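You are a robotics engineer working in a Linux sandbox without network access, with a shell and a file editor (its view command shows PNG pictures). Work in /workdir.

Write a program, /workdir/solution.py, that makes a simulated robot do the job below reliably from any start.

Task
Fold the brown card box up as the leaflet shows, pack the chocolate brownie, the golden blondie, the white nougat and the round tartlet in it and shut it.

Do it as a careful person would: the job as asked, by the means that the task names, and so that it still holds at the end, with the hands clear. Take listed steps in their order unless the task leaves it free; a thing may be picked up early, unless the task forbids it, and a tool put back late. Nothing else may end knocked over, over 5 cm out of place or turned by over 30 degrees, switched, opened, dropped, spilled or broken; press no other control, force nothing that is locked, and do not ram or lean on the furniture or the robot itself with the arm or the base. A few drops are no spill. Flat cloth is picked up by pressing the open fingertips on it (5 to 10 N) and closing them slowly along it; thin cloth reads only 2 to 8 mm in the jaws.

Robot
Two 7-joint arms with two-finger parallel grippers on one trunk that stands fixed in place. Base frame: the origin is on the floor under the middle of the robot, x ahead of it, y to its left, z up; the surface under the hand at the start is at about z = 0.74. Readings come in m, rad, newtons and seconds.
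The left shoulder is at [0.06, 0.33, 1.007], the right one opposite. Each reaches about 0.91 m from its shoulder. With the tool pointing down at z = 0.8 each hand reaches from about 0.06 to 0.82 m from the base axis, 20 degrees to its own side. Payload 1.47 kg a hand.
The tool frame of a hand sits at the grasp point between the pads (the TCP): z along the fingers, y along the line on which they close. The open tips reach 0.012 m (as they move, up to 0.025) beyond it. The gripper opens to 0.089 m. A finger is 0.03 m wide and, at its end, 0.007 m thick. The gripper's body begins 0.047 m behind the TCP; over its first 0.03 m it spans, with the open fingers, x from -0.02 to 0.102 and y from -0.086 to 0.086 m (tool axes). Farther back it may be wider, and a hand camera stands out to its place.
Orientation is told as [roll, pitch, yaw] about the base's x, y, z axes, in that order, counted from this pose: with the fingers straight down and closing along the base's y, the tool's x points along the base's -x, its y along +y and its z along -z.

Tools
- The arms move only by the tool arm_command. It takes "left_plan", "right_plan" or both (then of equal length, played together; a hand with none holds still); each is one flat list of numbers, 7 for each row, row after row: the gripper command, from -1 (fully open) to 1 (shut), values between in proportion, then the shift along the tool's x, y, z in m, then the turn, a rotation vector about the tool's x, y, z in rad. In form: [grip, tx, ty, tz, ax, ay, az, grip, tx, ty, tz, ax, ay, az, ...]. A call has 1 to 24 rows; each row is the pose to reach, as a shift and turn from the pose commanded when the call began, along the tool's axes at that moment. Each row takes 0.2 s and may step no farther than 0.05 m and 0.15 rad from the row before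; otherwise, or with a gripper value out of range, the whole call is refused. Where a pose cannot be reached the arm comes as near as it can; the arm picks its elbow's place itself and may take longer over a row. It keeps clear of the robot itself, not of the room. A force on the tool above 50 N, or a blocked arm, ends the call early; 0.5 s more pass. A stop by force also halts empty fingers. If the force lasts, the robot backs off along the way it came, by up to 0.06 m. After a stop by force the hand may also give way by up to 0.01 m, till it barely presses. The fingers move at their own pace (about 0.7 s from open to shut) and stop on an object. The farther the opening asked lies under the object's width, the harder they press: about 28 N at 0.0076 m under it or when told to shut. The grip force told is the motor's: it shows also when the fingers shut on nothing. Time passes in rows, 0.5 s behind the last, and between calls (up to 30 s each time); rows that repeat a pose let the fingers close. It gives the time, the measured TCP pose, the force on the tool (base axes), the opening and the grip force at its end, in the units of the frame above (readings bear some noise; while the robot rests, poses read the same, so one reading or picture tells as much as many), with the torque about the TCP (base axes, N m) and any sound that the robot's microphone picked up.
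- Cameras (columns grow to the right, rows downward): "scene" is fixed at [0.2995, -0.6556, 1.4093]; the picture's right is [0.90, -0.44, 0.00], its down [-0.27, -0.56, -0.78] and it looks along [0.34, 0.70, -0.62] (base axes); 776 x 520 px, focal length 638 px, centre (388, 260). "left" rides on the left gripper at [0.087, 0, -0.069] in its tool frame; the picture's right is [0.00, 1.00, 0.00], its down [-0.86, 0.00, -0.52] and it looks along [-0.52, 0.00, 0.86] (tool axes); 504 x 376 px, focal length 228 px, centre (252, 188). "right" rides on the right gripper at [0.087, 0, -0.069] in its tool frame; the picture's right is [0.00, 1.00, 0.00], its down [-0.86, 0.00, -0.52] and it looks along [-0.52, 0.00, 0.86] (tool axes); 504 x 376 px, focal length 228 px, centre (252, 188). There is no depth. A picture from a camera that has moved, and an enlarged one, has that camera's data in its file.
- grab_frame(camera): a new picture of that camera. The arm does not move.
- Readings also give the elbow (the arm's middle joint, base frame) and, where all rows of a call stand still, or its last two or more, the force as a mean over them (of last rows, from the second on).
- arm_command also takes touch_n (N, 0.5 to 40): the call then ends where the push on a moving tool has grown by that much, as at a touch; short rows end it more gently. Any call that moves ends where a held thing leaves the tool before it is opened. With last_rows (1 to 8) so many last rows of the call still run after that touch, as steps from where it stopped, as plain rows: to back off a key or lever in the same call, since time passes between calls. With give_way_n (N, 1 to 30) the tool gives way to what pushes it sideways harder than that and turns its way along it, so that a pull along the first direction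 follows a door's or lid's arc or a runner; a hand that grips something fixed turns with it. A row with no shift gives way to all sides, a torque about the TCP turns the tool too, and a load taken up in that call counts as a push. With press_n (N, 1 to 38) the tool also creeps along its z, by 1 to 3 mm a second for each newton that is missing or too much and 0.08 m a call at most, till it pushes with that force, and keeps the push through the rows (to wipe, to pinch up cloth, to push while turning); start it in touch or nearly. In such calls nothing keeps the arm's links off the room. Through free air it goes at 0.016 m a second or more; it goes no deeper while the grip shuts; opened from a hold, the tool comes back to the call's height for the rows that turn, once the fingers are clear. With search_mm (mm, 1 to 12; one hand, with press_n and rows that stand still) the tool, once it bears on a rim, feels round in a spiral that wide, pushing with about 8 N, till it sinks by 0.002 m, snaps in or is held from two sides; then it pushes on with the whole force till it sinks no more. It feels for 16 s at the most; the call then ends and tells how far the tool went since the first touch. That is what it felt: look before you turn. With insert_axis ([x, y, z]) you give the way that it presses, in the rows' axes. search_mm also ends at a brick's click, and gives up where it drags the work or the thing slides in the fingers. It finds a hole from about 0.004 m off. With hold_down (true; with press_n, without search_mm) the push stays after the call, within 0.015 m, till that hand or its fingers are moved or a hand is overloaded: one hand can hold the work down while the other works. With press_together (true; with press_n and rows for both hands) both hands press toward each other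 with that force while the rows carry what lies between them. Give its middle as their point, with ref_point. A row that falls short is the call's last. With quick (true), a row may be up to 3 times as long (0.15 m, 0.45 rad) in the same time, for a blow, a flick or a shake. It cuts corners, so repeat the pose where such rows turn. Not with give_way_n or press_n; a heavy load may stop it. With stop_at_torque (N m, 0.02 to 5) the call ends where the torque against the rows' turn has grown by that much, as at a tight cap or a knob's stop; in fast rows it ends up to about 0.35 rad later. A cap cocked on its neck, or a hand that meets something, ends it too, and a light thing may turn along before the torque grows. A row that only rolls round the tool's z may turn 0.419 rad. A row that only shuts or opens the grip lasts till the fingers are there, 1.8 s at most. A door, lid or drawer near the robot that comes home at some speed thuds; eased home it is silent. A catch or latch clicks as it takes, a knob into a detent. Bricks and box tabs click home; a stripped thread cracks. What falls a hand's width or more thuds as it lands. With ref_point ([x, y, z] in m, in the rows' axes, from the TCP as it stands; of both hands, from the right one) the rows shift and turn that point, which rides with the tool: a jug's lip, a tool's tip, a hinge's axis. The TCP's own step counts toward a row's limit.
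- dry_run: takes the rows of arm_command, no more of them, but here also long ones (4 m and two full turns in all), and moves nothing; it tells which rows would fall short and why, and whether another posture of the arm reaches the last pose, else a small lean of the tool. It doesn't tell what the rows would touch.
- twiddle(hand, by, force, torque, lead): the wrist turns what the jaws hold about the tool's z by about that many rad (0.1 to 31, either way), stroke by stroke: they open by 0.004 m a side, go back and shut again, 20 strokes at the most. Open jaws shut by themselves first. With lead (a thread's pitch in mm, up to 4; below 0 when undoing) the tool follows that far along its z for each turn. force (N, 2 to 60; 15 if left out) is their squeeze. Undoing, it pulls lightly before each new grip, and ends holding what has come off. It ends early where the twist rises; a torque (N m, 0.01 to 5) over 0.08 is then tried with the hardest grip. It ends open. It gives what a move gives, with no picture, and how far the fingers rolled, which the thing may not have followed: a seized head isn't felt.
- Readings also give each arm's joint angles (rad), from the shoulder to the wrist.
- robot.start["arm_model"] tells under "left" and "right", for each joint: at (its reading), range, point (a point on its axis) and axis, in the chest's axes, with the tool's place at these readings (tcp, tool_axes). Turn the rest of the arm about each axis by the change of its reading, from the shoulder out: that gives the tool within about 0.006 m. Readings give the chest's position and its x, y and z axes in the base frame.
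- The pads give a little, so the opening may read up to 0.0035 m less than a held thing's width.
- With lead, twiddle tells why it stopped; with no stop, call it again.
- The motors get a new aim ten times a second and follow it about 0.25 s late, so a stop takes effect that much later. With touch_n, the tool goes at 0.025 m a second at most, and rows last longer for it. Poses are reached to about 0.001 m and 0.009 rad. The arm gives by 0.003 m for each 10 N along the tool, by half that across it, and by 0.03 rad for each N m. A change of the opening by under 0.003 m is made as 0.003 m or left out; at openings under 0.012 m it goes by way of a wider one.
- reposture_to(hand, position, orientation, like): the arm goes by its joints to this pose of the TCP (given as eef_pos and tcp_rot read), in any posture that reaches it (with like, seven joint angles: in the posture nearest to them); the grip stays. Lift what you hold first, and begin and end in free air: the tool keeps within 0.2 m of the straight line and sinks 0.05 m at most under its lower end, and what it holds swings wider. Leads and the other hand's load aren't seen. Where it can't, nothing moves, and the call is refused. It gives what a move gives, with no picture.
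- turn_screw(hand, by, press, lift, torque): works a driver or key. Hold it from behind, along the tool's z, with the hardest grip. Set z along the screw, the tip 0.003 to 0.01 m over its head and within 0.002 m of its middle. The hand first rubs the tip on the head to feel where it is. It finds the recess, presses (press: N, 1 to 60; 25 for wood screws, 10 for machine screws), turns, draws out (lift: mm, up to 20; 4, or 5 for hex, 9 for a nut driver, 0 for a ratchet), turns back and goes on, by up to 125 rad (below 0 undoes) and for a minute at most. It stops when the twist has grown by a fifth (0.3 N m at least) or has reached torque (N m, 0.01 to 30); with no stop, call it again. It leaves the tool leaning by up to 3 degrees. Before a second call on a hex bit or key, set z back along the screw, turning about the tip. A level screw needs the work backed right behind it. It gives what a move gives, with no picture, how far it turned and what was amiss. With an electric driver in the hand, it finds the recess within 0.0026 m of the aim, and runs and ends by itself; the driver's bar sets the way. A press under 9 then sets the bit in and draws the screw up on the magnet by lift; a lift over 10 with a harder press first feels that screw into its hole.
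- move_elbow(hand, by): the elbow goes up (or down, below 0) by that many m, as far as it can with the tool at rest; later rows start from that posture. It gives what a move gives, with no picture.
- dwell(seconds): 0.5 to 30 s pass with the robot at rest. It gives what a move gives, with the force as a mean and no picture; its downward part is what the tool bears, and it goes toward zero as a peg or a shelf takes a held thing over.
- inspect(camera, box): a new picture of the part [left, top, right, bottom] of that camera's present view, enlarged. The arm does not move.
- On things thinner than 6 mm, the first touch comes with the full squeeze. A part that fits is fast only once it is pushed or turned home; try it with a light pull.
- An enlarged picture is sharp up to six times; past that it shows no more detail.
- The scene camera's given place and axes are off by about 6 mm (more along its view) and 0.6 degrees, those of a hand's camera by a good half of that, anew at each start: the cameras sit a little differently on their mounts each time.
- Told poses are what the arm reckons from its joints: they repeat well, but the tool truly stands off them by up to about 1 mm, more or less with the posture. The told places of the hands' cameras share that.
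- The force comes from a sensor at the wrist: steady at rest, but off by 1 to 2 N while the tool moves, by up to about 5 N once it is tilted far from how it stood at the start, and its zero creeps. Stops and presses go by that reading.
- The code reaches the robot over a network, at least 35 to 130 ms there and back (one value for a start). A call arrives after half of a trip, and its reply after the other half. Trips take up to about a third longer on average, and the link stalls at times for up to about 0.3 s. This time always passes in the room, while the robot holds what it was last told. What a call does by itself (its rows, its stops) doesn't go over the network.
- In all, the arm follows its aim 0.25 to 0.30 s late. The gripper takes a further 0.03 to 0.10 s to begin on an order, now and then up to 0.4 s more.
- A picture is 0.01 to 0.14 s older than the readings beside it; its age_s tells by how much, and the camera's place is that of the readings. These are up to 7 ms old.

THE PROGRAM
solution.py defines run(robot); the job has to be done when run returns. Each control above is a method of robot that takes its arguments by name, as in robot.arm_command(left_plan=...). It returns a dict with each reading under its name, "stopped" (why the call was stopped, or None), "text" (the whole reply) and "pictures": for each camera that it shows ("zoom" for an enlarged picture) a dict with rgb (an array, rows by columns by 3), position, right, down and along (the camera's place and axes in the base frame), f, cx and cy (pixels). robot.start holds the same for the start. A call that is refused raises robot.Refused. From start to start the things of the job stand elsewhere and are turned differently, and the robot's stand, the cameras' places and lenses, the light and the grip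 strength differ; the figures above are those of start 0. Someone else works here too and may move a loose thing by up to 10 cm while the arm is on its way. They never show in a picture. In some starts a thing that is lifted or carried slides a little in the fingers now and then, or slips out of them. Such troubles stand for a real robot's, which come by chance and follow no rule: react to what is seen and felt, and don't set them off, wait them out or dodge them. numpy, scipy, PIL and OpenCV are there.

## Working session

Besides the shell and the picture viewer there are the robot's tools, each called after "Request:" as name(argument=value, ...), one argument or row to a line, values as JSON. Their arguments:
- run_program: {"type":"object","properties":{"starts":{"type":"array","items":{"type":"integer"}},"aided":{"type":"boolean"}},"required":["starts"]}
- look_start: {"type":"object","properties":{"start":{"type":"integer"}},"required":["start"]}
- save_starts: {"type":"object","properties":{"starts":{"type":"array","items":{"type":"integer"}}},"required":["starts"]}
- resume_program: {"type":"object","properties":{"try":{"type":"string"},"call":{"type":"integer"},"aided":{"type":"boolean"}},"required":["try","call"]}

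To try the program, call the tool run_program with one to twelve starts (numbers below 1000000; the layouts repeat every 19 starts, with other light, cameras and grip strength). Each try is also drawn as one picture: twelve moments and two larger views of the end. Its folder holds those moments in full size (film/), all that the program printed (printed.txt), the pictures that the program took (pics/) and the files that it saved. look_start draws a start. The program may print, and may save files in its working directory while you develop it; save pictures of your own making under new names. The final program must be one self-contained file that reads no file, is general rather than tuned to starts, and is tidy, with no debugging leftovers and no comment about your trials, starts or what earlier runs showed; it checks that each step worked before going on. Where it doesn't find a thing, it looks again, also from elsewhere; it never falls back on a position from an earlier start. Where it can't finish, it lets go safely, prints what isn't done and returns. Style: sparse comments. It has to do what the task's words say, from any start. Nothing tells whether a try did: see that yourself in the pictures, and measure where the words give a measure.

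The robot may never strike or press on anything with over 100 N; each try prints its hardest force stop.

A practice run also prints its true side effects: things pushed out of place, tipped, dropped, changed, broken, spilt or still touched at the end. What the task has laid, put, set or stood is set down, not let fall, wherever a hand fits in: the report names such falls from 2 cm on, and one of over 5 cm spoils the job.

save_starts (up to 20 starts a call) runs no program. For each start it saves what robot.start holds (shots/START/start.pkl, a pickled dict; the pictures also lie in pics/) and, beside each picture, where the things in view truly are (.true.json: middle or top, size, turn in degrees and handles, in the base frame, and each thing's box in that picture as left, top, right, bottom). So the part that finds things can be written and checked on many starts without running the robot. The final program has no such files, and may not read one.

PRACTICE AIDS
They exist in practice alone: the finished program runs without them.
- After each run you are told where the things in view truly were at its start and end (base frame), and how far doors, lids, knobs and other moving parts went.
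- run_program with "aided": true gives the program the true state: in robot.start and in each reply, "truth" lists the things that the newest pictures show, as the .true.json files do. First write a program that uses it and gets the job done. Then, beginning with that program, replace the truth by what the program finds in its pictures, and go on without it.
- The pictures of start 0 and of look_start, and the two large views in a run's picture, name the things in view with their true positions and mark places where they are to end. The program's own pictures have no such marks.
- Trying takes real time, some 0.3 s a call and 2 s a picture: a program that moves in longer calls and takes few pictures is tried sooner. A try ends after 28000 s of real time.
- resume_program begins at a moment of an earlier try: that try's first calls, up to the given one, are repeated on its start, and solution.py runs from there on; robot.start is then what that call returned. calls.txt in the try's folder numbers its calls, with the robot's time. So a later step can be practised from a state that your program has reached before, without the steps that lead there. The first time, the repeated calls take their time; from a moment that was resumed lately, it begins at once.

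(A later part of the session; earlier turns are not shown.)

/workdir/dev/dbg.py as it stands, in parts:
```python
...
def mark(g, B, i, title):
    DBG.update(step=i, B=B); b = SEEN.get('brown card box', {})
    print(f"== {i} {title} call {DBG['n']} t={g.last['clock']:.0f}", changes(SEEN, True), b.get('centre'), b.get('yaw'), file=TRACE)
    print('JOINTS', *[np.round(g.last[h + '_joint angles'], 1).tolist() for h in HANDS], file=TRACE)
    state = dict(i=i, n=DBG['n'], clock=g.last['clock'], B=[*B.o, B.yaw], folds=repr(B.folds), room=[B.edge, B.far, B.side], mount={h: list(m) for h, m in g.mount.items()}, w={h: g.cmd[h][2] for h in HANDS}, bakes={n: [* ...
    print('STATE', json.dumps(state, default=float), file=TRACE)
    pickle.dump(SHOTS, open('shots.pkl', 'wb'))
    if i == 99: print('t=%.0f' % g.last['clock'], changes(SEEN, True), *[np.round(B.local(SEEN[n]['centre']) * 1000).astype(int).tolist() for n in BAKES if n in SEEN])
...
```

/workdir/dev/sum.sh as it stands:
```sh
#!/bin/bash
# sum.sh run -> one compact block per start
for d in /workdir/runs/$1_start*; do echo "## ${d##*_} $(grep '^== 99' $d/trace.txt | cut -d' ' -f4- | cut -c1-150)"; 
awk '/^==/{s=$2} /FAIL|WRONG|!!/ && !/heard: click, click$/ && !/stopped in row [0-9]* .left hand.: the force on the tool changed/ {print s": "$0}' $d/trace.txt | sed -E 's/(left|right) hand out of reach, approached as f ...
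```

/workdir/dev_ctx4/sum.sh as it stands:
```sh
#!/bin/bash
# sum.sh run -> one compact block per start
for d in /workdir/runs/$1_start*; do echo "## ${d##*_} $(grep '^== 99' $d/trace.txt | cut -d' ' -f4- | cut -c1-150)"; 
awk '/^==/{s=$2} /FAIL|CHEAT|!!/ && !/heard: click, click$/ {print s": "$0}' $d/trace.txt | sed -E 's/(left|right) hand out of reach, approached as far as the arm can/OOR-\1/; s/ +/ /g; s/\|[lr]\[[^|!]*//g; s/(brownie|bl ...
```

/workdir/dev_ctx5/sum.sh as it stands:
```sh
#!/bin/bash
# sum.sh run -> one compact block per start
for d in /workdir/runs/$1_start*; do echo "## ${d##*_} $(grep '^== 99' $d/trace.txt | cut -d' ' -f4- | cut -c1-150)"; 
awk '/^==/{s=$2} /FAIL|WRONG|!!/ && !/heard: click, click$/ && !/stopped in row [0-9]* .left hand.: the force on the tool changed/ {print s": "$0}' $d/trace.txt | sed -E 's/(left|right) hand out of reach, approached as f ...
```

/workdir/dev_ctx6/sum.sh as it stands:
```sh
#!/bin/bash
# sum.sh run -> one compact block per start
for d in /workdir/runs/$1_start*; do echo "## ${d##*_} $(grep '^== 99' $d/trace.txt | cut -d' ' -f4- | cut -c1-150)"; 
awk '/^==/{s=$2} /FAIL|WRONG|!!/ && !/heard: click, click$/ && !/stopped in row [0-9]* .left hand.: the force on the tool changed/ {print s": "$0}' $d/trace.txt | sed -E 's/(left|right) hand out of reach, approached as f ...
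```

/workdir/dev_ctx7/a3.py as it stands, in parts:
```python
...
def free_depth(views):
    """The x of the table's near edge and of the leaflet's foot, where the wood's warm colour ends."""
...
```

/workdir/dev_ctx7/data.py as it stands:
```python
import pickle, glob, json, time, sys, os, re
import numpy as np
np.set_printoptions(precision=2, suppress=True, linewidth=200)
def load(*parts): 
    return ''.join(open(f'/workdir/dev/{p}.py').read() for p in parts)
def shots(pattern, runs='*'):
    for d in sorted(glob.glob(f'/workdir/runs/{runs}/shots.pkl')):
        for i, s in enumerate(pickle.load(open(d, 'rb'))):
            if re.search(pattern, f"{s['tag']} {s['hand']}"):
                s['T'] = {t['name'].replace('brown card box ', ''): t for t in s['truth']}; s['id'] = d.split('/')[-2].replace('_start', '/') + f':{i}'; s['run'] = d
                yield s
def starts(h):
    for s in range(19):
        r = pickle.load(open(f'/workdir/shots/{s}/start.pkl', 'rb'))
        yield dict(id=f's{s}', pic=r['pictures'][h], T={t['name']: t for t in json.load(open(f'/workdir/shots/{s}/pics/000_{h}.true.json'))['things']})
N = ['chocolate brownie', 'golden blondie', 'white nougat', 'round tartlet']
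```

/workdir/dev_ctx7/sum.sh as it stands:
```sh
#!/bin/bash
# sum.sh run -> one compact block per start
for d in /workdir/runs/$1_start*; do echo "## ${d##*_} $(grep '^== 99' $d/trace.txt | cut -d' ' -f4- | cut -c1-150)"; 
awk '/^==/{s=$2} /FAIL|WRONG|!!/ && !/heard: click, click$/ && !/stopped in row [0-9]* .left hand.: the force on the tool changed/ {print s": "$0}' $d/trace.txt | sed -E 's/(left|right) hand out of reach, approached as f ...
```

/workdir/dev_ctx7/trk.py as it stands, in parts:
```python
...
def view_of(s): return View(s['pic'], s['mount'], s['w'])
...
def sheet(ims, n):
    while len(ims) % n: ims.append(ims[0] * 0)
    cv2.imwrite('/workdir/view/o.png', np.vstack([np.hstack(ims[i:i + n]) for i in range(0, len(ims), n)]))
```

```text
truly, at the end (base frame, m): brown card box inside top [0.472, -0.165, 0.743], turned -104.0 degrees; brown card box right side middle [0.449, -0.249, 0.764], turned to 89.7 degrees (shut 90.0, open 0.0); brown card box right lid wing middle [0.452, -0.246, 0.766], turned to 87.6 degrees (shut 90.0, open 0.0); brown card box right back ear middle [0.523, -0.241, 0.764], turned to 96.4 degrees (shut 90.0, open 0.0); square board middle [0.675, 0.228, 0.745], turned 138.0 degrees; brown card box right front ear middle [0.384, -0.203, 0.764], turned to 89.6 degrees (shut 90.0, open 0.0); brown card box lid middle [0.475, -0.166, 0.783], turned to 92.5 degrees (shut 90.0, open 0.0); brown card box left side middle [0.491, -0.081, 0.764], turned to 89.7 degrees (shut 90.0, open 0.0); brown card box left lid wing middle [0.493, -0.085, 0.766], turned to 87.6 degrees (shut 90.0, open 0.0); brown card box wall top middle [0.399, -0.147, 0.787], turned to 82.1 degrees (shut 90.0, open 0.0); brown card box back wall middle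 [0.544, -0.183, 0.764], turned to 90.2 degrees (shut 90.0, open 0.0); brown card box inner wall middle [0.402, -0.148, 0.765], turned to 96.9 degrees (shut 90.0, open 0.0); brown card box lid flap middle [0.406, -0.148, 0.762], turned to 87.9 degrees (shut 90.0, open 0.0); brown card box front wall middle [0.395, -0.146, 0.764], turned to 89.4 degrees (shut 90.0, open 0.0)
truly, parts that move: brown card box right side turns from 90 (shut) to 0 (open) degrees: 0 at the start, 0 to 139.7 on the way, 89.7 at the end; brown card box right back ear turns from 90 (shut) to 0 (open) degrees: 0 at the start, -10.9 to 162.9 on the way, 96.4 at the end; brown card box right front ear turns from 90 (shut) to 0 (open) degrees: -0 at the start, -11 to 148 on the way, 89.6 at the end; brown card box front wall turns from 90 (shut) to 0 (open) degrees: -0 at the start, -0.1 to 92.5 on the way, 89.4 at the end; brown card box back wall turns from 90 (shut) to 0 (open) degrees: -0 at the start, -2.1 to 90.7 on the way, 90.2 at the end; brown card box wall top turns from 90 (shut) to 0 (open) degrees: -0 at the start, -0.1 to 86.6 on the way, 82.1 at the end; brown card box right lid wing turns from 90 (shut) to 0 (open) degrees: 0 at the start, 0 to 97 on the way, 87.6 at the end; brown card box inner wall turns from 90 (shut) to 0 (open) degrees: 0 at the start, 0 to 123.3 on the way, 96.9 at the end
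t=812 bw=90 fw=89 iw=97 lbe=95 lfe=90 llw=88 ls=90 lid=92 lf=88 rbe=96 rfe=90 rlw=88 rs=90 wt=82 [34, 34, 13] [-32, 38, 13] [34, -25, 13] [-34, -24, 13]

start 45: the program ran to its end; ended at 802 s after 459 calls; force stops 0; side effects: none; picture: runs/071_start45/film.png
truly, at the start (base frame, m): brown card box middle [0.46, -0.278, 0.741], turned 177.0 degrees; chocolate brownie middle [0.597, 0.132, 0.76], turned 130.0 degrees; brown card box inside top [0.46, -0.279, 0.743], turned 177.0 degrees; golden blondie middle [0.544, 0.205, 0.76], turned 120.0 degrees; white nougat middle [0.525, 0.079, 0.76], turned 123.0 degrees; round tartlet middle [0.472, 0.152, 0.76], turned 126.0 degrees; brown card box front wall middle [0.466, -0.179, 0.741], turned to -0.0 degrees (shut 90.0, open 0.0); brown card box left side middle [0.569, -0.284, 0.741], turned to 0.0 degrees (shut 90.0, open 0.0); brown card box wall top middle [0.468, -0.153, 0.741], turned to -0.0 degrees (shut 90.0, open 0.0); brown card box back wall middle [0.454, -0.377, 0.741], turned to -0.0 degrees (shut 90.0, open 0.0); brown card box left front ear middle [0.575, -0.183, 0.741], turned to -0.0 degrees (shut 90.0, open 0.0); brown card box right side middle [0.351, -0.271, 0.741], turned to 0.0 degrees (shut 90.0, open 0.0); brown card box inner wall middle [0.469, -0.127, 0.741], turned to 0.0 degrees (shut 90.0, open 0.0); brown card box left back ear middle [0.563, -0.383, 0.741], turned to 0.0 degrees (shut 90.0, open 0.0); brown card box right front ear middle [0.357, -0.17, 0.741], turned to -0.0 degrees (shut 90.0, open 0.0); brown card box right back ear middle [0.345, -0.37, 0.741], turned to 0.0 degrees (shut 90.0, open 0.0)
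truly, at the end (base frame, m): brown card box inside top [0.478, -0.162, 0.743], turned -104.0 degrees; square board middle [0.534, 0.142, 0.745], turned 126.0 degrees; brown card box right side middle [0.455, -0.245, 0.764], turned to 89.6 degrees (shut 90.0, open 0.0); brown card box right lid wing middle [0.458, -0.242, 0.766], turned to 87.6 degrees (shut 90.0, open 0.0); brown card box right back ear middle [0.53, -0.239, 0.764], turned to 93.8 degrees (shut 90.0, open 0.0); brown card box right front ear middle [0.391, -0.199, 0.764], turned to 89.6 degrees (shut 90.0, open 0.0); brown card box left side middle [0.498, -0.078, 0.764], turned to 89.6 degrees (shut 90.0, open 0.0); brown card box left lid wing middle [0.499, -0.082, 0.766], turned to 87.6 degrees (shut 90.0, open 0.0); brown card box lid middle [0.481, -0.163, 0.783], turned to 92.3 degrees (shut 90.0, open 0.0); brown card box wall top middle [0.405, -0.143, 0.787], turned to 84.8 degrees (shut 90.0, open 0.0); brown card box back wall middle [0.55, -0.181, 0.764], turned to 90.3 degrees (shut 90.0, open 0.0); brown card box inner wall middle [0.409, -0.144, 0.765], turned to 94.3 degrees (shut 90.0, open 0.0); brown card box lid flap middle [0.412, -0.145, 0.762], turned to 88.0 degrees (shut 90.0, open 0.0); brown card box front wall middle [0.402, -0.142, 0.764], turned to 89.4 degrees (shut 90.0, open 0.0)
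truly, parts that move: brown card box front wall turns from 90 (shut) to 0 (open) degrees: -0 at the start, -0.1 to 92 on the way, 89.4 at the end; brown card box left side turns from 90 (shut) to 0 (open) degrees: 0 at the start, 0 to 139.2 on the way, 89.6 at the end; brown card box wall top turns from 90 (shut) to 0 (open) degrees: -0 at the start, -0 to 89.8 on the way, 84.8 at the end; brown card box back wall turns from 90 (shut) to 0 (open) degrees: -0 at the start, -2.1 to 90.7 on the way, 90.3 at the end; brown card box left front ear turns from 90 (shut) to 0 (open) degrees: -0 at the start, -10 to 149.4 on the way, 89.6 at the end; brown card box right side turns from 90 (shut) to 0 (open) degrees: 0 at the start, 0 to 140.7 on the way, 89.6 at the end; brown card box inner wall turns from 90 (shut) to 0 (open) degrees: 0 at the start, 0 to 134.2 on the way, 94.3 at the end; brown card box left back ear turns from 90 (shut) to 0 (open) degrees: 0 at the start, -10 to 160.9 on the way, 94.1 at the end
t=802 bw=90 fw=89 iw=94 lbe=94 lfe=90 llw=88 ls=90 lid=92 lf=88 rbe=94 rfe=90 rlw=88 rs=90 wt=85 [34, 36, 13] [-35, 36, 13] [34, -23, 13] [-33, -30, 13]

start 46: the program ran to its end; ended at 787 s after 464 calls; force stops 0; side effects: none; picture: runs/071_start46/film.png
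truly, at the start (base frame, m): brown card box middle [0.484, -0.279, 0.741], turned -8.0 degrees; chocolate brownie middle [0.554, 0.122, 0.76], turned 57.0 degrees; brown card box inside top [0.484, -0.277, 0.743], turned -8.0 degrees; golden blondie middle [0.609, 0.193, 0.76], turned 47.0 degrees; white nougat middle [0.483, 0.176, 0.76], turned 50.0 degrees; round tartlet middle [0.537, 0.248, 0.76], turned 53.0 degrees; square board middle [0.546, 0.185, 0.745], turned 53.0 degrees; brown card box lid flap middle [0.522, 0.002, 0.741], turned to 0.0 degrees (shut 90.0, open 0.0); brown card box left back ear middle [0.389, -0.166, 0.741], turned to 0.0 degrees (shut 90.0, open 0.0); brown card box back wall middle [0.497, -0.18, 0.741], turned to -0.0 degrees (shut 90.0, open 0.0); brown card box left side middle [0.376, -0.264, 0.741], turned to 0.0 degrees (shut 90.0, open 0.0); brown card box left lid wing middle [0.412, -0.071, 0.741], turned to 0.0 degrees (shut 90.0, open 0.0); brown card box lid middle [0.51, -0.087, 0.741], turned to 0.0 degrees (shut 90.0, open 0.0); brown card box right back ear middle [0.605, -0.195, 0.741], turned to 0.0 degrees (shut 90.0, open 0.0); brown card box left front ear middle [0.362, -0.365, 0.741], turned to -0.0 degrees (shut 90.0, open 0.0); brown card box front wall middle [0.471, -0.377, 0.741], turned to -0.0 degrees (shut 90.0, open 0.0)
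truly, at the end (base frame, m): brown card box inside top [0.47, -0.165, 0.743], turned -106.0 degrees; square board middle [0.546, 0.185, 0.745], turned 53.0 degrees; brown card box right side middle [0.445, -0.248, 0.764], turned to 89.7 degrees (shut 90.0, open 0.0); brown card box right lid wing middle [0.449, -0.245, 0.766], turned to 87.6 degrees (shut 90.0, open 0.0); brown card box right back ear middle [0.52, -0.243, 0.764], turned to 95.4 degrees (shut 90.0, open 0.0); brown card box right front ear middle [0.382, -0.2, 0.764], turned to 89.6 degrees (shut 90.0, open 0.0); brown card box lid middle [0.473, -0.166, 0.783], turned to 92.6 degrees (shut 90.0, open 0.0); brown card box left side middle [0.492, -0.081, 0.764], turned to 89.7 degrees (shut 90.0, open 0.0); brown card box left lid wing middle [0.494, -0.086, 0.766], turned to 87.6 degrees (shut 90.0, open 0.0); brown card box wall top middle [0.398, -0.144, 0.787], turned to 84.9 degrees (shut 90.0, open 0.0); brown card box back wall middle [0.542, -0.185, 0.764], turned to 90.1 degrees (shut 90.0, open 0.0); brown card box inner wall middle [0.402, -0.146, 0.765], turned to 94.2 degrees (shut 90.0, open 0.0); brown card box lid flap middle [0.405, -0.146, 0.762], turned to 87.7 degrees (shut 90.0, open 0.0); brown card box front wall middle [0.395, -0.144, 0.764], turned to 89.4 degrees (shut 90.0, open 0.0)
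truly, parts that move: brown card box lid flap turns from 90 (shut) to 0 (open) degrees: 0 at the start, 0 to 119.9 on the way, 87.7 at the end; brown card box left back ear turns from 90 (shut) to 0 (open) degrees: 0 at the start, -11.3 to 164.1 on the way, 95.5 at the end; brown card box back wall turns from 90 (shut) to 0 (open) degrees: -0 at the start, -2.1 to 90.8 on the way, 90.1 at the end; brown card box left side turns from 90 (shut) to 0 (open) degrees: 0 at the start, 0 to 139.8 on the way, 89.7 at the end; brown card box left lid wing turns from 90 (shut) to 0 (open) degrees: 0 at the start, 0 to 96 on the way, 87.6 at the end; brown card box lid turns from 90 (shut) to 0 (open) degrees: 0 at the start, -2.4 to 92.6 on the way, 92.6 at the end; brown card box right back ear turns from 90 (shut) to 0 (open) degrees: 0 at the start, -17.3 to 163.8 on the way, 95.4 at the end; brown card box left front ear turns from 90 (shut) to 0 (open) degrees: -0 at the start, -11.3 to 148.1 on the way, 89.6 at the end
t=787 bw=90 fw=89 iw=94 lbe=96 lfe=90 llw=88 ls=90 lid=93 lf=88 rbe=95 rfe=90 rlw=88 rs=90 wt=85 [35, 38, 13] [-34, 36, 13] [34, -22, 13] [-34, -26, 13]

start 48: the program ran to its end; ended at 858 s after 474 calls; force stops 0; side effects: none; picture: runs/071_start48/film.png
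truly, at the start (base frame, m): brown card box middle [0.623, -0.272, 0.741], turned -155.0 degrees; chocolate brownie middle [0.675, 0.223, 0.76], turned 173.0 degrees; brown card box inside top [0.624, -0.273, 0.743], turned -155.0 degrees; golden blondie middle [0.587, 0.24, 0.76], turned 163.0 degrees; white nougat middle [0.659, 0.135, 0.76], turned 166.0 degrees; round tartlet middle [0.57, 0.151, 0.76], turned 169.0 degrees; brown card box right front ear middle [0.482, -0.225, 0.741], turned to -0.0 degrees (shut 90.0, open 0.0); brown card box inner wall middle [0.56, -0.135, 0.741], turned to 0.0 degrees (shut 90.0, open 0.0); brown card box wall top middle [0.571, -0.158, 0.741], turned to -0.0 degrees (shut 90.0, open 0.0); brown card box front wall middle [0.582, -0.181, 0.741], turned to -0.0 degrees (shut 90.0, open 0.0); brown card box right side middle [0.524, -0.317, 0.741], turned to 0.0 degrees (shut 90.0, open 0.0); square board middle [0.623, 0.187, 0.745], turned 169.0 degrees; brown card box left front ear middle [0.68, -0.134, 0.741], turned to -0.0 degrees (shut 90.0, open 0.0); brown card box right back ear middle [0.566, -0.407, 0.741], turned to 0.0 degrees (shut 90.0, open 0.0); brown card box left side middle [0.722, -0.226, 0.741], turned to 0.0 degrees (shut 90.0, open 0.0); brown card box back wall middle [0.665, -0.362, 0.741], turned to -0.0 degrees (shut 90.0, open 0.0)
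truly, at the end (base frame, m): brown card box inside top [0.517, -0.165, 0.743], turned -105.0 degrees; square board middle [0.623, 0.187, 0.745], turned 169.0 degrees; brown card box right side middle [0.494, -0.249, 0.764], turned to 89.6 degrees (shut 90.0, open 0.0); brown card box right lid wing middle [0.497, -0.245, 0.766], turned to 87.6 degrees (shut 90.0, open 0.0); brown card box right front ear middle [0.43, -0.202, 0.764], turned to 89.6 degrees (shut 90.0, open 0.0); brown card box right back ear middle [0.569, -0.242, 0.764], turned to 94.5 degrees (shut 90.0, open 0.0); brown card box lid middle [0.52, -0.166, 0.783], turned to 92.7 degrees (shut 90.0, open 0.0); brown card box left side middle [0.537, -0.081, 0.764], turned to 89.7 degrees (shut 90.0, open 0.0); brown card box wall top middle [0.444, -0.146, 0.787], turned to 85.0 degrees (shut 90.0, open 0.0); brown card box left lid wing middle [0.539, -0.085, 0.766], turned to 87.6 degrees (shut 90.0, open 0.0); brown card box inner wall middle [0.448, -0.147, 0.765], turned to 94.0 degrees (shut 90.0, open 0.0); brown card box front wall middle [0.441, -0.145, 0.764], turned to 89.4 degrees (shut 90.0, open 0.0); brown card box lid flap middle [0.451, -0.148, 0.762], turned to 87.6 degrees (shut 90.0, open 0.0); brown card box back wall middle [0.59, -0.184, 0.764], turned to 90.0 degrees (shut 90.0, open 0.0)
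truly, parts that move: brown card box right front ear turns from 90 (shut) to 0 (open) degrees: -0 at the start, -10.6 to 148.3 on the way, 89.6 at the end; brown card box inner wall turns from 90 (shut) to 0 (open) degrees: 0 at the start, 0 to 123.8 on the way, 94 at the end; brown card box wall top turns from 90 (shut) to 0 (open) degrees: -0 at the start, -0 to 89.4 on the way, 85 at the end; brown card box front wall turns from 90 (shut) to 0 (open) degrees: -0 at the start, -0.1 to 92.1 on the way, 89.4 at the end; brown card box right side turns from 90 (shut) to 0 (open) degrees: 0 at the start, 0 to 139.5 on the way, 89.6 at the end; brown card box left front ear turns from 90 (shut) to 0 (open) degrees: -0 at the start, -10.6 to 148.4 on the way, 89.6 at the end; brown card box right back ear turns from 90 (shut) to 0 (open) degrees: 0 at the start, -10.6 to 161.3 on the way, 94.5 at the end; brown card box left side turns from 90 (shut) to 0 (open) degrees: 0 at the start, 0 to 139.5 on the way, 89.7 at the end
t=858 bw=90 fw=89 iw=94 lbe=96 lfe=90 llw=88 ls=90 lid=93 lf=88 rbe=94 rfe=90 rlw=88 rs=90 wt=85 [36, 34, 13] [-34, 31, 13] [34, -25, 13] [-34, -28, 13]

start 49: the program ran to its end; ended at 738 s after 424 calls; force stops 0; side effects: none; picture: runs/071_start49/film.png
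truly, at the start (base frame, m): brown card box middle [0.436, -0.214, 0.741], turned -126.0 degrees; chocolate brownie middle [0.378, 0.179, 0.76], turned -58.0 degrees; brown card box inside top [0.438, -0.215, 0.743], turned -126.0 degrees; golden blondie middle [0.42, 0.099, 0.76], turned -68.0 degrees; white nougat middle [0.457, 0.221, 0.76], turned -65.0 degrees; round tartlet middle [0.499, 0.142, 0.76], turned -62.0 degrees; square board middle [0.439, 0.16, 0.745], turned -62.0 degrees; brown card box left side middle [0.501, -0.126, 0.741], turned to 0.0 degrees (shut 90.0, open 0.0); brown card box front wall middle [0.356, -0.156, 0.741], turned to -0.0 degrees (shut 90.0, open 0.0); brown card box left front ear middle [0.418, -0.066, 0.741], turned to -0.0 degrees (shut 90.0, open 0.0); brown card box wall top middle [0.335, -0.141, 0.741], turned to -0.0 degrees (shut 90.0, open 0.0); brown card box inner wall middle [0.315, -0.126, 0.741], turned to 0.0 degrees (shut 90.0, open 0.0); brown card box back wall middle [0.516, -0.273, 0.741], turned to -0.0 degrees (shut 90.0, open 0.0); brown card box left back ear middle [0.58, -0.185, 0.741], turned to 0.0 degrees (shut 90.0, open 0.0); brown card box right side middle [0.372, -0.303, 0.741], turned to 0.0 degrees (shut 90.0, open 0.0); brown card box right front ear middle [0.29, -0.243, 0.741], turned to -0.0 degrees (shut 90.0, open 0.0)
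truly, at the end (base frame, m): brown card box inside top [0.426, -0.164, 0.743], turned -104.0 degrees; square board middle [0.439, 0.16, 0.745], turned -62.0 degrees; brown card box right side middle [0.404, -0.248, 0.764], turned to 89.7 degrees (shut 90.0, open 0.0); brown card box right lid wing middle [0.407, -0.244, 0.766], turned to 87.6 degrees (shut 90.0, open 0.0); brown card box right back ear middle [0.479, -0.24, 0.764], turned to 95.7 degrees (shut 90.0, open 0.0); brown card box right front ear middle [0.339, -0.203, 0.764], turned to 89.6 degrees (shut 90.0, open 0.0); brown card box left side middle [0.445, -0.079, 0.764], turned to 89.6 degrees (shut 90.0, open 0.0); brown card box lid middle [0.429, -0.165, 0.783], turned to 92.3 degrees (shut 90.0, open 0.0); brown card box left lid wing middle [0.446, -0.084, 0.766], turned to 87.6 degrees (shut 90.0, open 0.0); brown card box back wall middle [0.499, -0.181, 0.764], turned to 90.3 degrees (shut 90.0, open 0.0); brown card box wall top middle [0.353, -0.146, 0.787], turned to 85.1 degrees (shut 90.0, open 0.0); brown card box inner wall middle [0.357, -0.147, 0.765], turned to 93.9 degrees (shut 90.0, open 0.0); brown card box lid flap middle [0.36, -0.148, 0.762], turned to 88.0 degrees (shut 90.0, open 0.0); brown card box front wall middle [0.35, -0.145, 0.764], turned to 89.4 degrees (shut 90.0, open 0.0)
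truly, parts that move: brown card box left side turns from 90 (shut) to 0 (open) degrees: 0 at the start, 0 to 138.1 on the way, 89.6 at the end; brown card box front wall turns from 90 (shut) to 0 (open) degrees: -0 at the start, -0.1 to 91.9 on the way, 89.4 at the end; brown card box left front ear turns from 90 (shut) to 0 (open) degrees: -0 at the start, -7.7 to 148 on the way, 89.6 at the end; brown card box wall top turns from 90 (shut) to 0 (open) degrees: -0 at the start, -0 to 89.4 on the way, 85.1 at the end; brown card box inner wall turns from 90 (shut) to 0 (open) degrees: 0 at the start, 0 to 123.8 on the way, 93.9 at the end; brown card box back wall turns from 90 (shut) to 0 (open) degrees: -0 at the start, -0.9 to 90.7 on the way, 90.3 at the end; brown card box left back ear turns from 90 (shut) to 0 (open) degrees: 0 at the start, -7.7 to 161.2 on the way, 94.2 at the end; brown card box right side turns from 90 (shut) to 0 (open) degrees: 0 at the start, 0 to 142.4 on the way, 89.7 at the end
t=738 bw=90 fw=89 iw=94 lbe=94 lfe=90 llw=88 ls=90 lid=92 lf=88 rbe=96 rfe=90 rlw=88 rs=90 wt=85 [33, 36, 13] [-34, 34, 13] [33, -22, 13] [-35, -27, 13]

start 51: the program ran to its end; ended at 773 s after 429 calls; force stops 0; side effects: none; picture: runs/071_start51/film.png
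truly, at the start (base frame, m): brown card box middle [0.437, -0.13, 0.741], turned -73.0 degrees; chocolate brownie middle [0.457, 0.206, 0.76], turned -108.0 degrees; brown card box inside top [0.439, -0.13, 0.743], turned -73.0 degrees; golden blondie middle [0.423, 0.123, 0.76], turned -118.0 degrees; white nougat middle [0.54, 0.172, 0.76], turned -115.0 degrees; round tartlet middle [0.506, 0.088, 0.76], turned -112.0 degrees; brown card box back wall middle [0.532, -0.102, 0.741], turned to -0.0 degrees (shut 90.0, open 0.0); brown card box right side middle [0.468, -0.235, 0.741], turned to 0.0 degrees (shut 90.0, open 0.0); brown card box front wall middle [0.342, -0.158, 0.741], turned to -0.0 degrees (shut 90.0, open 0.0); brown card box left side middle [0.406, -0.025, 0.741], turned to 0.0 degrees (shut 90.0, open 0.0); brown card box wall top middle [0.317, -0.166, 0.741], turned to -0.0 degrees (shut 90.0, open 0.0); brown card box right back ear middle [0.563, -0.206, 0.741], turned to 0.0 degrees (shut 90.0, open 0.0); brown card box right front ear middle [0.371, -0.263, 0.741], turned to -0.0 degrees (shut 90.0, open 0.0); brown card box left back ear middle [0.501, 0.003, 0.741], turned to 0.0 degrees (shut 90.0, open 0.0); brown card box inner wall middle [0.293, -0.173, 0.741], turned to 0.0 degrees (shut 90.0, open 0.0); brown card box left front ear middle [0.309, -0.054, 0.741], turned to -0.0 degrees (shut 90.0, open 0.0)
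truly, at the end (base frame, m): brown card box inside top [0.351, -0.166, 0.743], turned -105.0 degrees; square board middle [0.481, 0.147, 0.745], turned -112.0 degrees; brown card box right back ear middle [0.403, -0.243, 0.764], turned to 94.5 degrees (shut 90.0, open 0.0); brown card box right lid wing middle [0.332, -0.247, 0.766], turned to 87.6 degrees (shut 90.0, open 0.0); brown card box right side middle [0.328, -0.25, 0.764], turned to 89.6 degrees (shut 90.0, open 0.0); brown card box back wall middle [0.424, -0.185, 0.764], turned to 89.9 degrees (shut 90.0, open 0.0); brown card box lid middle [0.354, -0.167, 0.783], turned to 92.7 degrees (shut 90.0, open 0.0); brown card box left side middle [0.371, -0.082, 0.764], turned to 89.6 degrees (shut 90.0, open 0.0); brown card box left lid wing middle [0.373, -0.087, 0.766], turned to 87.6 degrees (shut 90.0, open 0.0); brown card box right front ear middle [0.264, -0.204, 0.764], turned to 89.6 degrees (shut 90.0, open 0.0); brown card box wall top middle [0.278, -0.147, 0.787], turned to 86.7 degrees (shut 90.0, open 0.0); brown card box lid flap middle [0.286, -0.149, 0.762], turned to 87.5 degrees (shut 90.0, open 0.0); brown card box inner wall middle [0.282, -0.148, 0.765], turned to 92.4 degrees (shut 90.0, open 0.0); brown card box front wall middle [0.275, -0.147, 0.764], turned to 89.4 degrees (shut 90.0, open 0.0)
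truly, parts that move: brown card box back wall turns from 90 (shut) to 0 (open) degrees: -0 at the start, -2.1 to 90.7 on the way, 89.9 at the end; brown card box right side turns from 90 (shut) to 0 (open) degrees: 0 at the start, 0 to 142.5 on the way, 89.6 at the end; brown card box front wall turns from 90 (shut) to 0 (open) degrees: -0 at the start, -0.1 to 91.8 on the way, 89.4 at the end; brown card box left side turns from 90 (shut) to 0 (open) degrees: 0 at the start, 0 to 140.1 on the way, 89.6 at the end; brown card box wall top turns from 90 (shut) to 0 (open) degrees: -0 at the start, -0 to 91.3 on the way, 86.7 at the end; brown card box right back ear turns from 90 (shut) to 0 (open) degrees: 0 at the start, -17.9 to 161.2 on the way, 94.5 at the end; brown card box right front ear turns from 90 (shut) to 0 (open) degrees: -0 at the start, -17.9 to 149.7 on the way, 89.6 at the end; brown card box left back ear turns from 90 (shut) to 0 (open) degrees: 0 at the start, -11.9 to 161.2 on the way, 94.5 at the end
t=773 bw=90 fw=89 iw=92 lbe=94 lfe=90 llw=88 ls=90 lid=93 lf=88 rbe=94 rfe=90 rlw=88 rs=90 wt=87 [33, 33, 13] [-34, 35, 13] [35, -20, 13] [-34, -28, 13]

start 55: the program ran to its end; ended at 780 s after 446 calls; force stops 0; side effects: none; picture: runs/071_start55/film.png
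truly, at the start (base frame, m): brown card box middle [0.605, -0.15, 0.741], turned -121.0 degrees; chocolate brownie middle [0.739, 0.14, 0.76], turned 128.0 degrees; brown card box inside top [0.606, -0.151, 0.743], turned -121.0 degrees; golden blondie middle [0.69, 0.215, 0.76], turned 118.0 degrees; white nougat middle [0.664, 0.09, 0.76], turned 121.0 degrees; round tartlet middle [0.615, 0.165, 0.76], turned 124.0 degrees; brown card box right front ear middle [0.462, -0.192, 0.741], turned to -0.0 degrees (shut 90.0, open 0.0); brown card box wall top middle [0.497, -0.086, 0.741], turned to -0.0 degrees (shut 90.0, open 0.0); brown card box inner wall middle [0.475, -0.074, 0.741], turned to 0.0 degrees (shut 90.0, open 0.0); brown card box front wall middle [0.519, -0.1, 0.741], turned to -0.0 degrees (shut 90.0, open 0.0); brown card box right side middle [0.549, -0.244, 0.741], turned to 0.0 degrees (shut 90.0, open 0.0); square board middle [0.677, 0.152, 0.745], turned 124.0 degrees; brown card box left front ear middle [0.572, -0.004, 0.741], turned to -0.0 degrees (shut 90.0, open 0.0); brown card box right back ear middle [0.634, -0.294, 0.741], turned to 0.0 degrees (shut 90.0, open 0.0); brown card box back wall middle [0.69, -0.201, 0.741], turned to -0.0 degrees (shut 90.0, open 0.0); brown card box left side middle [0.66, -0.056, 0.741], turned to 0.0 degrees (shut 90.0, open 0.0)
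truly, at the end (base frame, m): brown card box inside top [0.473, -0.165, 0.743], turned -105.0 degrees; brown card box right side middle [0.449, -0.248, 0.764], turned to 89.8 degrees (shut 90.0, open 0.0); brown card box right lid wing middle [0.453, -0.245, 0.766], turned to 87.6 degrees (shut 90.0, open 0.0); brown card box right back ear middle [0.524, -0.242, 0.764], turned to 95.7 degrees (shut 90.0, open 0.0); square board middle [0.677, 0.152, 0.745], turned 124.0 degrees; brown card box right front ear middle [0.386, -0.201, 0.764], turned to 89.6 degrees (shut 90.0, open 0.0); brown card box lid middle [0.477, -0.166, 0.783], turned to 93.7 degrees (shut 90.0, open 0.0); brown card box left side middle [0.495, -0.081, 0.764], turned to 89.7 degrees (shut 90.0, open 0.0); brown card box left lid wing middle [0.497, -0.086, 0.766], turned to 87.6 degrees (shut 90.0, open 0.0); brown card box wall top middle [0.401, -0.145, 0.787], turned to 89.0 degrees (shut 90.0, open 0.0); brown card box back wall middle [0.546, -0.185, 0.764], turned to 88.9 degrees (shut 90.0, open 0.0); brown card box inner wall middle [0.404, -0.146, 0.764], turned to 90.1 degrees (shut 90.0, open 0.0); brown card box lid flap middle [0.408, -0.147, 0.762], turned to 86.2 degrees (shut 90.0, open 0.0); brown card box front wall middle [0.398, -0.144, 0.764], turned to 89.3 degrees (shut 90.0, open 0.0)
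truly, parts that move: brown card box right front ear turns from 90 (shut) to 0 (open) degrees: -0 at the start, -13.2 to 147.1 on the way, 89.6 at the end; brown card box wall top turns from 90 (shut) to 0 (open) degrees: -0 at the start, -0 to 93.6 on the way, 89 at the end; brown card box inner wall turns from 90 (shut) to 0 (open) degrees: 0 at the start, 0 to 123.9 on the way, 90.1 at the end; brown card box front wall turns from 90 (shut) to 0 (open) degrees: -0 at the start, -0.1 to 92.4 on the way, 89.3 at the end; brown card box right side turns from 90 (shut) to 0 (open) degrees: 0 at the start, 0 to 140.7 on the way, 89.8 at the end; brown card box left front ear turns from 90 (shut) to 0 (open) degrees: -0 at the start, -9.5 to 147.9 on the way, 89.6 at the end; brown card box right back ear turns from 90 (shut) to 0 (open) degrees: 0 at the start, -13.2 to 163 on the way, 95.7 at the end; brown card box back wall turns from 90 (shut) to 0 (open) degrees: -0 at the start, -2.1 to 90.7 on the way, 88.9 at the end
t=780 bw=89 fw=89 iw=90 lbe=95 lfe=90 llw=88 ls=90 lid=94 lf=86 rbe=96 rfe=90 rlw=88 rs=90 wt=89 [34, 35, 13] [-33, 35, 13] [36, -23, 13] [-35, -27, 13]
```

```bash
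cd /workdir; dev/sum.sh 071 | cut -c1-170; for s in 39 41 44; do echo "## $s"; grep -E 'wt=' runs/071_start$s/trace.txt | grep -v '^==' | tail -7 | sed 's/<[a-z_]*:[0-9]*//' | cut -c1-140; done
```

```text
## start39 call 479 t=802 bw=90 fw=89 iw=94 lbe=96 lfe=90 llw=88 ls=90 lid=92 lf=88 rbe=95 rfe=90 rlw=88 rs=90 wt=86 [0.398, -0.164, 0.741] -104.0
0: FAIL the chocolate brownie is not to be seen
6: 278 roll_front:982<f:1480 iw=108 wt=14 !! stopped in row 3 (left hand): the held thing left the tool; the commanded pose is now the 
12: 444 both:1270<wings_in:1274 llw=86 lid=39 rlw=93 !! stopped in row 12 (left hand): the held thing left the tool; the commanded pose is now the
## start40 call 406 t=736 bw=90 fw=89 iw=95 lbe=95 lfe=90 llw=88 ls=90 lid=92 lf=88 rbe=95 rfe=90 rlw=88 rs=90 wt=84 [0.471, -0.164, 0.741] -106.0
6: 201 roll_front:982<f:1480 iw=96 wt=13 !! stopped in row 2 (left hand): the held thing left the tool; the commanded pose is now the 
12: 371 both:1270<wings_in:1274 llw=87 rlw=88 !! stopped in row 7 (right hand): the held thing left the tool; the commanded pose is now the
## start41 call 434 t=742 bw=89 fw=90 iw=101 lbe=92 lfe=90 llw=88 ls=90 lid=94 lf=86 rbe=92 rfe=90 rlw=88 rs=90 wt=78 [0.379, -0.16, 0.741] -104.0
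6: 220 let_go:830<roll_front:979 fw=87 !! stopped in row 2 (left hand): the held thing left the tool; the commanded pose is now the 
12: 399 both:1270<wings_in:1274 llw=84 rlw=90 !! stopped in row 8 (right hand): the held thing left the tool; the commanded pose is now the
12: 418 stiffly:253<tuck_in:1302 lf=124 !! stopped in row 1 (left hand): the held thing left the tool; the commanded pose is now the 
12: WRONG gauge lid 89 94
## start42 call 465 t=791 bw=90 fw=89 iw=94 lbe=95 lfe=90 llw=88 ls=90 lid=93 lf=88 rbe=97 rfe=90 rlw=88 rs=90 wt=85 [0.474, -0.163, 0.741] -105.0
## start43 call 461 t=816 bw=90 fw=89 iw=94 lbe=95 lfe=90 llw=88 ls=90 lid=92 lf=88 rbe=96 rfe=90 rlw=88 rs=90 wt=85 [0.47, -0.165, 0.741] -105.0
12: 426 both:1270<wings_in:1274 llw=87 lid=38 rlw=88 !! stopped in row 12 (left hand): the held thing left the tool; the commanded pose is now the
## start44 call 479 t=812 bw=90 fw=89 iw=97 lbe=95 lfe=90 llw=88 ls=90 lid=92 lf=88 rbe=96 rfe=90 rlw=88 rs=90 wt=82 [0.47, -0.165, 0.741] -104.0
12: 444 both:1270<wings_in:1274 llw=88 lid=37 rlw=91 !! stopped in row 12 (left hand): the held thing left the tool; the commanded pose is now the
## start45 call 459 t=802 bw=90 fw=89 iw=94 lbe=94 lfe=90 llw=88 ls=90 lid=92 lf=88 rbe=94 rfe=90 rlw=88 rs=90 wt=85 [0.476, -0.161, 0.741] -104.0
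6: 249 roll_front:982<f:1480 fw=86 iw=123 rfe=89 wt=10 !! stopped in row 3 (left hand): the held thing left the tool; the commanded pose is now the 
## start46 call 464 t=787 bw=90 fw=89 iw=94 lbe=96 lfe=90 llw=88 ls=90 lid=93 lf=88 rbe=95 rfe=90 rlw=88 rs=90 wt=85 [0.469, -0.164, 0.741] -106.0
8: 321 carry_bake:1200<pack_bake:1219 !! stopped in row 1 (left hand): the held thing left the tool; the commanded pose is now the 
9: 340 carry_bake:1200<pack_bake:1219 !! stopped in row 1 (left hand): the held thing left the tool; the commanded pose is now the 
11: WRONG bottom True 89
11: FAIL check
12: 429 both:1270<wings_in:1274 llw=88 lid=39 rlw=94 !! stopped in row 11 (left hand): the held thing left the tool; the commanded pose is now the
## start48 call 474 t=858 bw=90 fw=89 iw=94 lbe=96 lfe=90 llw=88 ls=90 lid=93 lf=88 rbe=94 rfe=90 rlw=88 rs=90 wt=85 [0.515, -0.165, 0.741] -105.0
6: 264 roll_front:978<f:1480 iw=86 !! stopped in row 12 (left hand): the held thing left the tool; the commanded pose is now the
8: 354 carry_bake:1200<pack_bake:1219 !! stopped in row 1 (left hand): the held thing left the tool; the commanded pose is now the 
8: 355 carry_bake:1200<pack_bake:1219 !! stopped in row 1 (left hand): the held thing left the tool; the commanded pose is now the 
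11: 411 carry_bake:1200<pack_bake:1219 !! stopped in row 1 (left hand): the held thing left the tool; the commanded pose is now the 
## start49 call 424 t=738 bw=90 fw=89 iw=94 lbe=94 lfe=90 llw=88 ls=90 lid=92 lf=88 rbe=96 rfe=90 rlw=88 rs=90 wt=85 [0.424, -0.163, 0.741] -104.0
8: 303 carry_bake:1200<pack_bake:1219 !! stopped in row 1 (left hand): the held thing left the tool; the commanded pose is now the 
10: 342 carry_bake:1200<pack_bake:1219 !! stopped in row 1 (left hand): the held thing left the tool; the commanded pose is now the 
10: 343 carry_bake:1200<pack_bake:1219 !! stopped in row 1 (left hand): the held thing left the tool; the commanded pose is now the 
## start51 call 429 t=773 bw=90 fw=89 iw=92 lbe=94 lfe=90 llw=88 ls=90 lid=93 lf=88 rbe=94 rfe=90 rlw=88 rs=90 wt=87 [0.35, -0.166, 0.741] -105.0
6: 215 let_go:830<roll_front:979 !! stopped in row 7 (left hand): the held thing left the tool; the commanded pose is now the 
12: 394 both:1270<wings_in:1274 llw=86 lid=38 rlw=88 !! stopped in row 11 (right hand): the held thing left the tool; the commanded pose is now th
## start55 call 446 t=780 bw=89 fw=89 iw=90 lbe=95 lfe=90 llw=88 ls=90 lid=94 lf=86 rbe=96 rfe=90 rlw=88 rs=90 wt=89 [0.472, -0.164, 0.741] -105.0
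12: 402 both:1270<wings_in:1274 llw=88 lid=38 rlw=88 !! stopped in row 12 (right hand): the held thing left the tool; the commanded pose is now th
12: WRONG gauge lid 89 94
## 39
290 bear_down:963 iw=102 wt=78 |l[0,5,10] w9.7 g17.0 |r[6,-7,23] w0.0 g22.2
291 bear_down:963 iw=100 wt=80 |l[1,5,10] w9.7 g17.3 |r[6,-8,29] w0.0 g21.5 !! heard: click, click
292 bear_down:963 wt=82 |l[1,7,9] w9.7 g17.4 |r[7,-11,36] w0.0 g22.2
294 crease_in:835 iw=93 wt=88 |l[1,7,8] w9.9 g17.9 |r[7,-11,37] w0.0 g21.7
295 roll_front:990 iw=91 ls=89 rs=89 wt=89 |r[7,-10,37] w0.0 g21.9
331 carry:1061 llw=94 wt=88 |l[1,0,2] w9.7 g27.7 |r[0,0,2] w3.2 g24.1
347 bend_flaps:1131 wt=86
## 41
229 roll_front:984 iw=121 wt=58 |l[0,3,14] w9.1 g21.0 |r[0,0,0] w0.0 g23.2
233 bear_down:963 wt=60 |l[0,4,13] w9.1 g20.8 |r[3,-4,15] w0.0 g22.6
236 bear_down:963 iw=113 wt=67 |l[1,6,10] w9.6 g21.3 |r[6,-10,34] w0.0 g22.2
237 bear_down:963 iw=109 wt=71 |l[2,7,10] w9.6 g21.8 |r[7,-10,37] w0.0 g22.1
238 bear_down:963 iw=107 ls=88 rs=88 wt=74 |l[2,7,9] w9.6 g22.1 |r[7,-10,37] w0.0 g21.9
239 crease_in:835 iw=100 wt=80 |l[2,7,7] w9.6 g22.7 |r[7,-9,36] w0.0 g22.7 !! heard: click, click
292 bend_flaps:1131 wt=78
## 44
288 bear_down:963 iw=110 wt=70 |l[1,3,11] w9.7 g17.8 |r[3,-5,26] w0.0 g21.4
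289 bear_down:963 iw=101 wt=80 |l[2,4,9] w9.7 g17.5 |r[4,-6,31] w0.0 g22.1 !! heard: click, click
292 crease_in:835 wt=81 |l[2,5,9] w10.0 g18.0 |r[4,-8,38] w0.0 g22.3
293 roll_front:990 iw=96 wt=84 |r[3,-7,37] w0.0 g22.4
294 crease_in:835 iw=94 wt=87 |r[3,-6,37] w0.0 g22.0
319 carry:1061 bw=47 box[0.506,-0.161,0.78]-100/30 lid=-2 wt=85 |l[-1,-1,0] w9.7 g28.4 |r[2,4,2] w3.2 g25.0
345 bend_flaps:1131 wt=82 |r[0,3,2] w30.0 g0.2
```

```bash
cd /workdir; awk '/^== 6/{p=1} /^== 7/{p=0} p' runs/071_start41/trace.txt | grep -v -e STATE | sed 's/<[a-z_]*:[0-9]*//' | tail -20 | cut -c1-140;  awk '/^== 12/{p=1} p' runs/071_start41/trace.txt | grep -v -e STATE -e JOINTS | grep -E 'brownie|blondie|FAIL' | sed 's/<[a-z_]*:[0-9]*//' | cut -c1-200
```

```text
225 roll_front:982 box[0.493,-0.132,0.741]-106/0 wt=15 |l[1,3,10] w27.5 g7.0 |r[0,0,0] w0.0 g22.6
226 roll_front:982 iw=122 ls=85 rs=85 wt=20 |l[-1,3,15] w24.0 g22.2 |r[0,0,0] w0.0 g22.6
227 roll_front:982 box[0.493,-0.131,0.743]-106/1 iw=126 wt=28 |l[0,5,15] w19.5 g21.5 |r[0,0,0] w0.0 g22.3
228 roll_front:982 ls=87 rs=87 wt=42 |l[-1,5,16] w14.1 g21.9 |r[0,0,0] w0.0 g22.4
229 roll_front:984 iw=121 wt=58 |l[0,3,14] w9.1 g21.0 |r[0,0,0] w0.0 g23.2
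230 roll_front:985  |l[0,3,14] w9.1 g21.1 |r[0,0,0] w0.0 g23.4
231 bear_down:963  |l[0,3,14] w9.1 g20.6 |r[1,0,3] w0.0 g22.7
232 bear_down:963  |l[0,3,13] w9.1 g21.3 |r[2,-2,9] w0.0 g22.9
233 bear_down:963 wt=60 |l[0,4,13] w9.1 g20.8 |r[3,-4,15] w0.0 g22.6
234 bear_down:963 iw=119 |l[0,5,12] w9.1 g21.4 |r[6,-6,22] w0.0 g22.1
235 bear_down:963  |l[1,5,12] w9.1 g21.9 |r[5,-8,28] w0.0 g22.7
236 bear_down:963 iw=113 wt=67 |l[1,6,10] w9.6 g21.3 |r[6,-10,34] w0.0 g22.2
237 bear_down:963 iw=109 wt=71 |l[2,7,10] w9.6 g21.8 |r[7,-10,37] w0.0 g22.1
238 bear_down:963 iw=107 ls=88 rs=88 wt=74 |l[2,7,9] w9.6 g22.1 |r[7,-10,37] w0.0 g21.9
239 crease_in:835 iw=100 wt=80 |l[2,7,7] w9.6 g22.7 |r[7,-9,36] w0.0 g22.7 !! heard: click, click
240 roll_front:990 box[0.493,-0.129,0.741]-105/0 iw=98 |r[6,-8,35] w0.0 g21.9
241 crease_in:835  |r[6,-8,35] w0.0 g22.2
242 let_go:830  |r[0,0,0] w0.0 g22.6
243 roll_front:993  |r[0,0,0] w0.0 g22.8
244 roll_front:994  |r[0,0,0] w0.0 g22.7
394 raise_lid:1255 brownie[0.434,-0.211,0.753]-105/0 lid=41 nougat[0.375,-0.194,0.753]-105/0 |r[1,1,1] w80.3 g1.1
397 wings_in:1265 bw=91 blondie[0.453,-0.145,0.753]-106/0 tartlet[0.395,-0.129,0.753]-72/0 |l[1,2,1] w80.8 g0.0
399 both:1270 box[0.405,-0.167,0.743]-105/1 brownie[0.428,-0.209,0.755]-105/1 blondie[0.449,-0.144,0.755]-106/1 llw=84 rlw=90 tartlet[0.389,-0.128,0.754]-73/1 nougat[0.368,-0.193,0.754]-105/1 |l[-1,2,
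400 both:1270 box[0.391,-0.163,0.741]-105/0 brownie[0.417,-0.206,0.753]-104/0 blondie[0.438,-0.14,0.753]-106/0 llw=95 lid=67 tartlet[0.375,-0.124,0.753]-72/0 nougat[0.36,-0.191,0.753]-105/0 |l[-3,1,1]
```

```bash
cd /workdir; f() { grep -v -e STATE -e JOINTS | sed 's/<[a-z_]*:[0-9]*//' | cut -c1-${1:-130}; }; for s in 45 39; do echo "## $s"; grep -B5 -A9 '^== 6' runs/071_start$s/trace.txt | f 110; done; echo; awk '/^== 11/{p=1} /FAIL/{if(p)exit} p' runs/071_start46/trace.txt | f; cd dev; cat > x2.py <<'E'
from trk import *
S=[s for s in shots('^0 .*(survey|find_bake)','071_start39')]
for s in S: print(s['id'],s['tag'],s['hand'],s['T'].get(N[0],{}).get('centre'))
print(free_depth([view_of(S[0]),view_of(S[1])]), [json.loads(l[6:])['room'] for l in open(S[0]['run'].replace('shots.pkl','trace.txt')) if l.startswith('STATE')][1])
T=[s for s in shots('^11 .*(hover|reach)','071_start46')]
sheet([s['pic']['rgb'][...,::-1] for s in S[:2]+T[:2]],2)
E
python3 x2.py
```

```text
## 45
238 lift:874 iw=25 wt=0 |r[0,5,31] w0.0 g22.1
239 raise_front:949  LIMl[1.4,0.4,-0.4,2.3,-0.7,0.2,3.1] |r[0,5,32] w0.0 g21.8
240 raise_front:951 fw=3 iw=30 wt=3 |l[0,-1,-1] w40.4 g1.2 |r[0,5,31] w0.0 g22.5
241 raise_front:952 fw=85 iw=41 wt=8 |r[0,5,31] w0.0 g22.3
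242 raise_front:953 fw=92 iw=73 lfe=103 rfe=104 wt=16 |l[-1,-1,4] w25.2 g0.0 |r[0,5,32] w0.0 g21.7
== 6 locking the front wall call 242 t=395 fw=92 iw=73 lbe=95 lfe=103 ls=81 rbe=95 rfe=104 rs=82 wt=16 [0.503,
243 roll_front:976 fw=86 iw=81 lfe=89 rfe=89 wt=13 |l[-1,0,2] w2.0 g0.1 |r[1,5,32] w0.0 g21.5
244 roll_front:977 iw=82 wt=12 |l[0,1,2] w66.8 g0.3 |r[1,4,32] w0.0 g22.3
245 roll_front:978 fw=82 iw=95 wt=10 |l[0,-3,0] w46.8 g5.6 |r[1,4,32] w0.0 g21.9
246 let_go:830 box[0.509,-0.185,0.742]-106/0 fw=78 iw=97 lfe=87 rfe=87 |l[0,0,0] w45.6 g2.7 |r[0,0,-1] w0.0 g2
247 roll_front:982 fw=79 iw=104 ls=84 |l[-1,1,4] w42.4 g3.0 |r[0,0,-1] w0.0 g21.6
248 roll_front:982 box[0.506,-0.184,0.742]-106/0 fw=82 iw=114 lfe=89 ls=86 rs=86 wt=8 |l[0,1,3] w39.3 g6.7 |r[
249 roll_front:982 fw=86 iw=123 rfe=89 wt=10 |l[0,0,1] w32.0 g0.9 |r[0,0,-1] w0.0 g21.3 !! stopped in row 3 (l
## 39
267 lift:874 iw=25 wt=0 |r[1,6,30] w0.0 g22.4
268 raise_front:949  LIMl[1.6,0.4,-0.6,2.4,-0.7,0.2,3.1] |r[2,5,33] w0.0 g22.0
269 raise_front:951 iw=30 wt=3 |l[0,-2,0] w40.5 g1.2 |r[2,5,33] w0.0 g22.0
270 raise_front:952 fw=84 iw=42 lfe=88 rfe=88 wt=8 |l[0,-1,3] w29.7 g0.3 |r[2,5,34] w0.0 g21.7
271 raise_front:953 fw=92 iw=70 lfe=100 rfe=105 wt=17 |l[0,-2,5] w24.8 g0.0 |r[2,5,33] w0.0 g21.7
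== 6 locking the front wall call 271 t=419 fw=92 iw=70 lbe=96 lfe=100 ls=81 rbe=95 rfe=105 rs=83 wt=17 [0.502,
272 roll_front:976 fw=90 iw=76 lfe=90 rfe=90 wt=14 |l[-1,0,2] w3.7 g0.1 |r[2,4,33] w0.0 g22.1
273 roll_front:977  |l[1,1,2] w66.5 g0.4 |r[2,5,33] w0.0 g21.7
274 roll_front:978 fw=88 iw=84 wt=12 |l[1,-1,2] w44.9 g1.6 |r[2,4,33] w0.0 g21.8
275 let_go:830  |l[0,-1,2] w44.9 g1.8 |r[2,-1,0] w0.0 g22.8
276 roll_front:982 fw=91 iw=96 |l[0,-1,2] w41.2 g1.1 |r[1,-1,0] w0.0 g22.9
277 roll_front:982 iw=102 |l[-1,0,6] w37.3 g1.1 |r[1,0,0] w0.0 g22.8
278 roll_front:982 iw=108 wt=14 |l[-1,0,3] w32.9 g1.3 |r[1,-1,1] w0.0 g22.4 !! stopped in row 3 (left hand): t

== 11 packing the round tartlet call 369 t=633 bw=39 fw=89 iw=94 lbe=96 lfe=90 llw=54 ls=89 lf=70 rbe=96 rfe=90 rlw=54 rs=89 wt=85
370 hover_over:1158 
372 reach_round:1184 tartlet[0.533,0.16,0.76]52/0
373 reach_round:1185 
374 reach_round:1186  !! stopped in row 7 (left hand): the force on the tool changed by as much as was asked; the c
375 reach_round:1188 
   bottom True true 89.0
   WRONG bottom True 89
377 carry_bake:1200 
378 holds:146 
379 holds:146 
380 holds:146 
381 holds:146 
382 carry_bake:1210 
383 carry_bake:1211 
384 view_box:695 
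385 view_box:695 
386 view_box:695 
   locate view_box:698 off 0.3 err [ 0.3 -0. ] -0.1 f0.78
   landed None true [-329.  -47.   20.]
389 overview:629 
390 overview:629 
071/39:0 0 overview:630<survey:658 left [0.429, 0.156, 0.76]
071/39:1 0 overview:630<survey:658 right [0.429, 0.156, 0.76]
071/39:2 0 overview:630<find_bake:647 left [0.429, 0.156, 0.76]
071/39:3 0 overview:630<find_bake:647 left [0.429, 0.156, 0.76]
071/39:4 0 overview:630<find_bake:647 left [0.429, 0.156, 0.76]
071/39:5 0 overview:630<survey:658 left [0.429, 0.156, 0.76]
071/39:6 0 overview:630<survey:658 right [0.429, 0.156, 0.76]
(np.float64(0.476), np.float64(1.006)) [0.292, 0.744, 0.029000000000000012]
```

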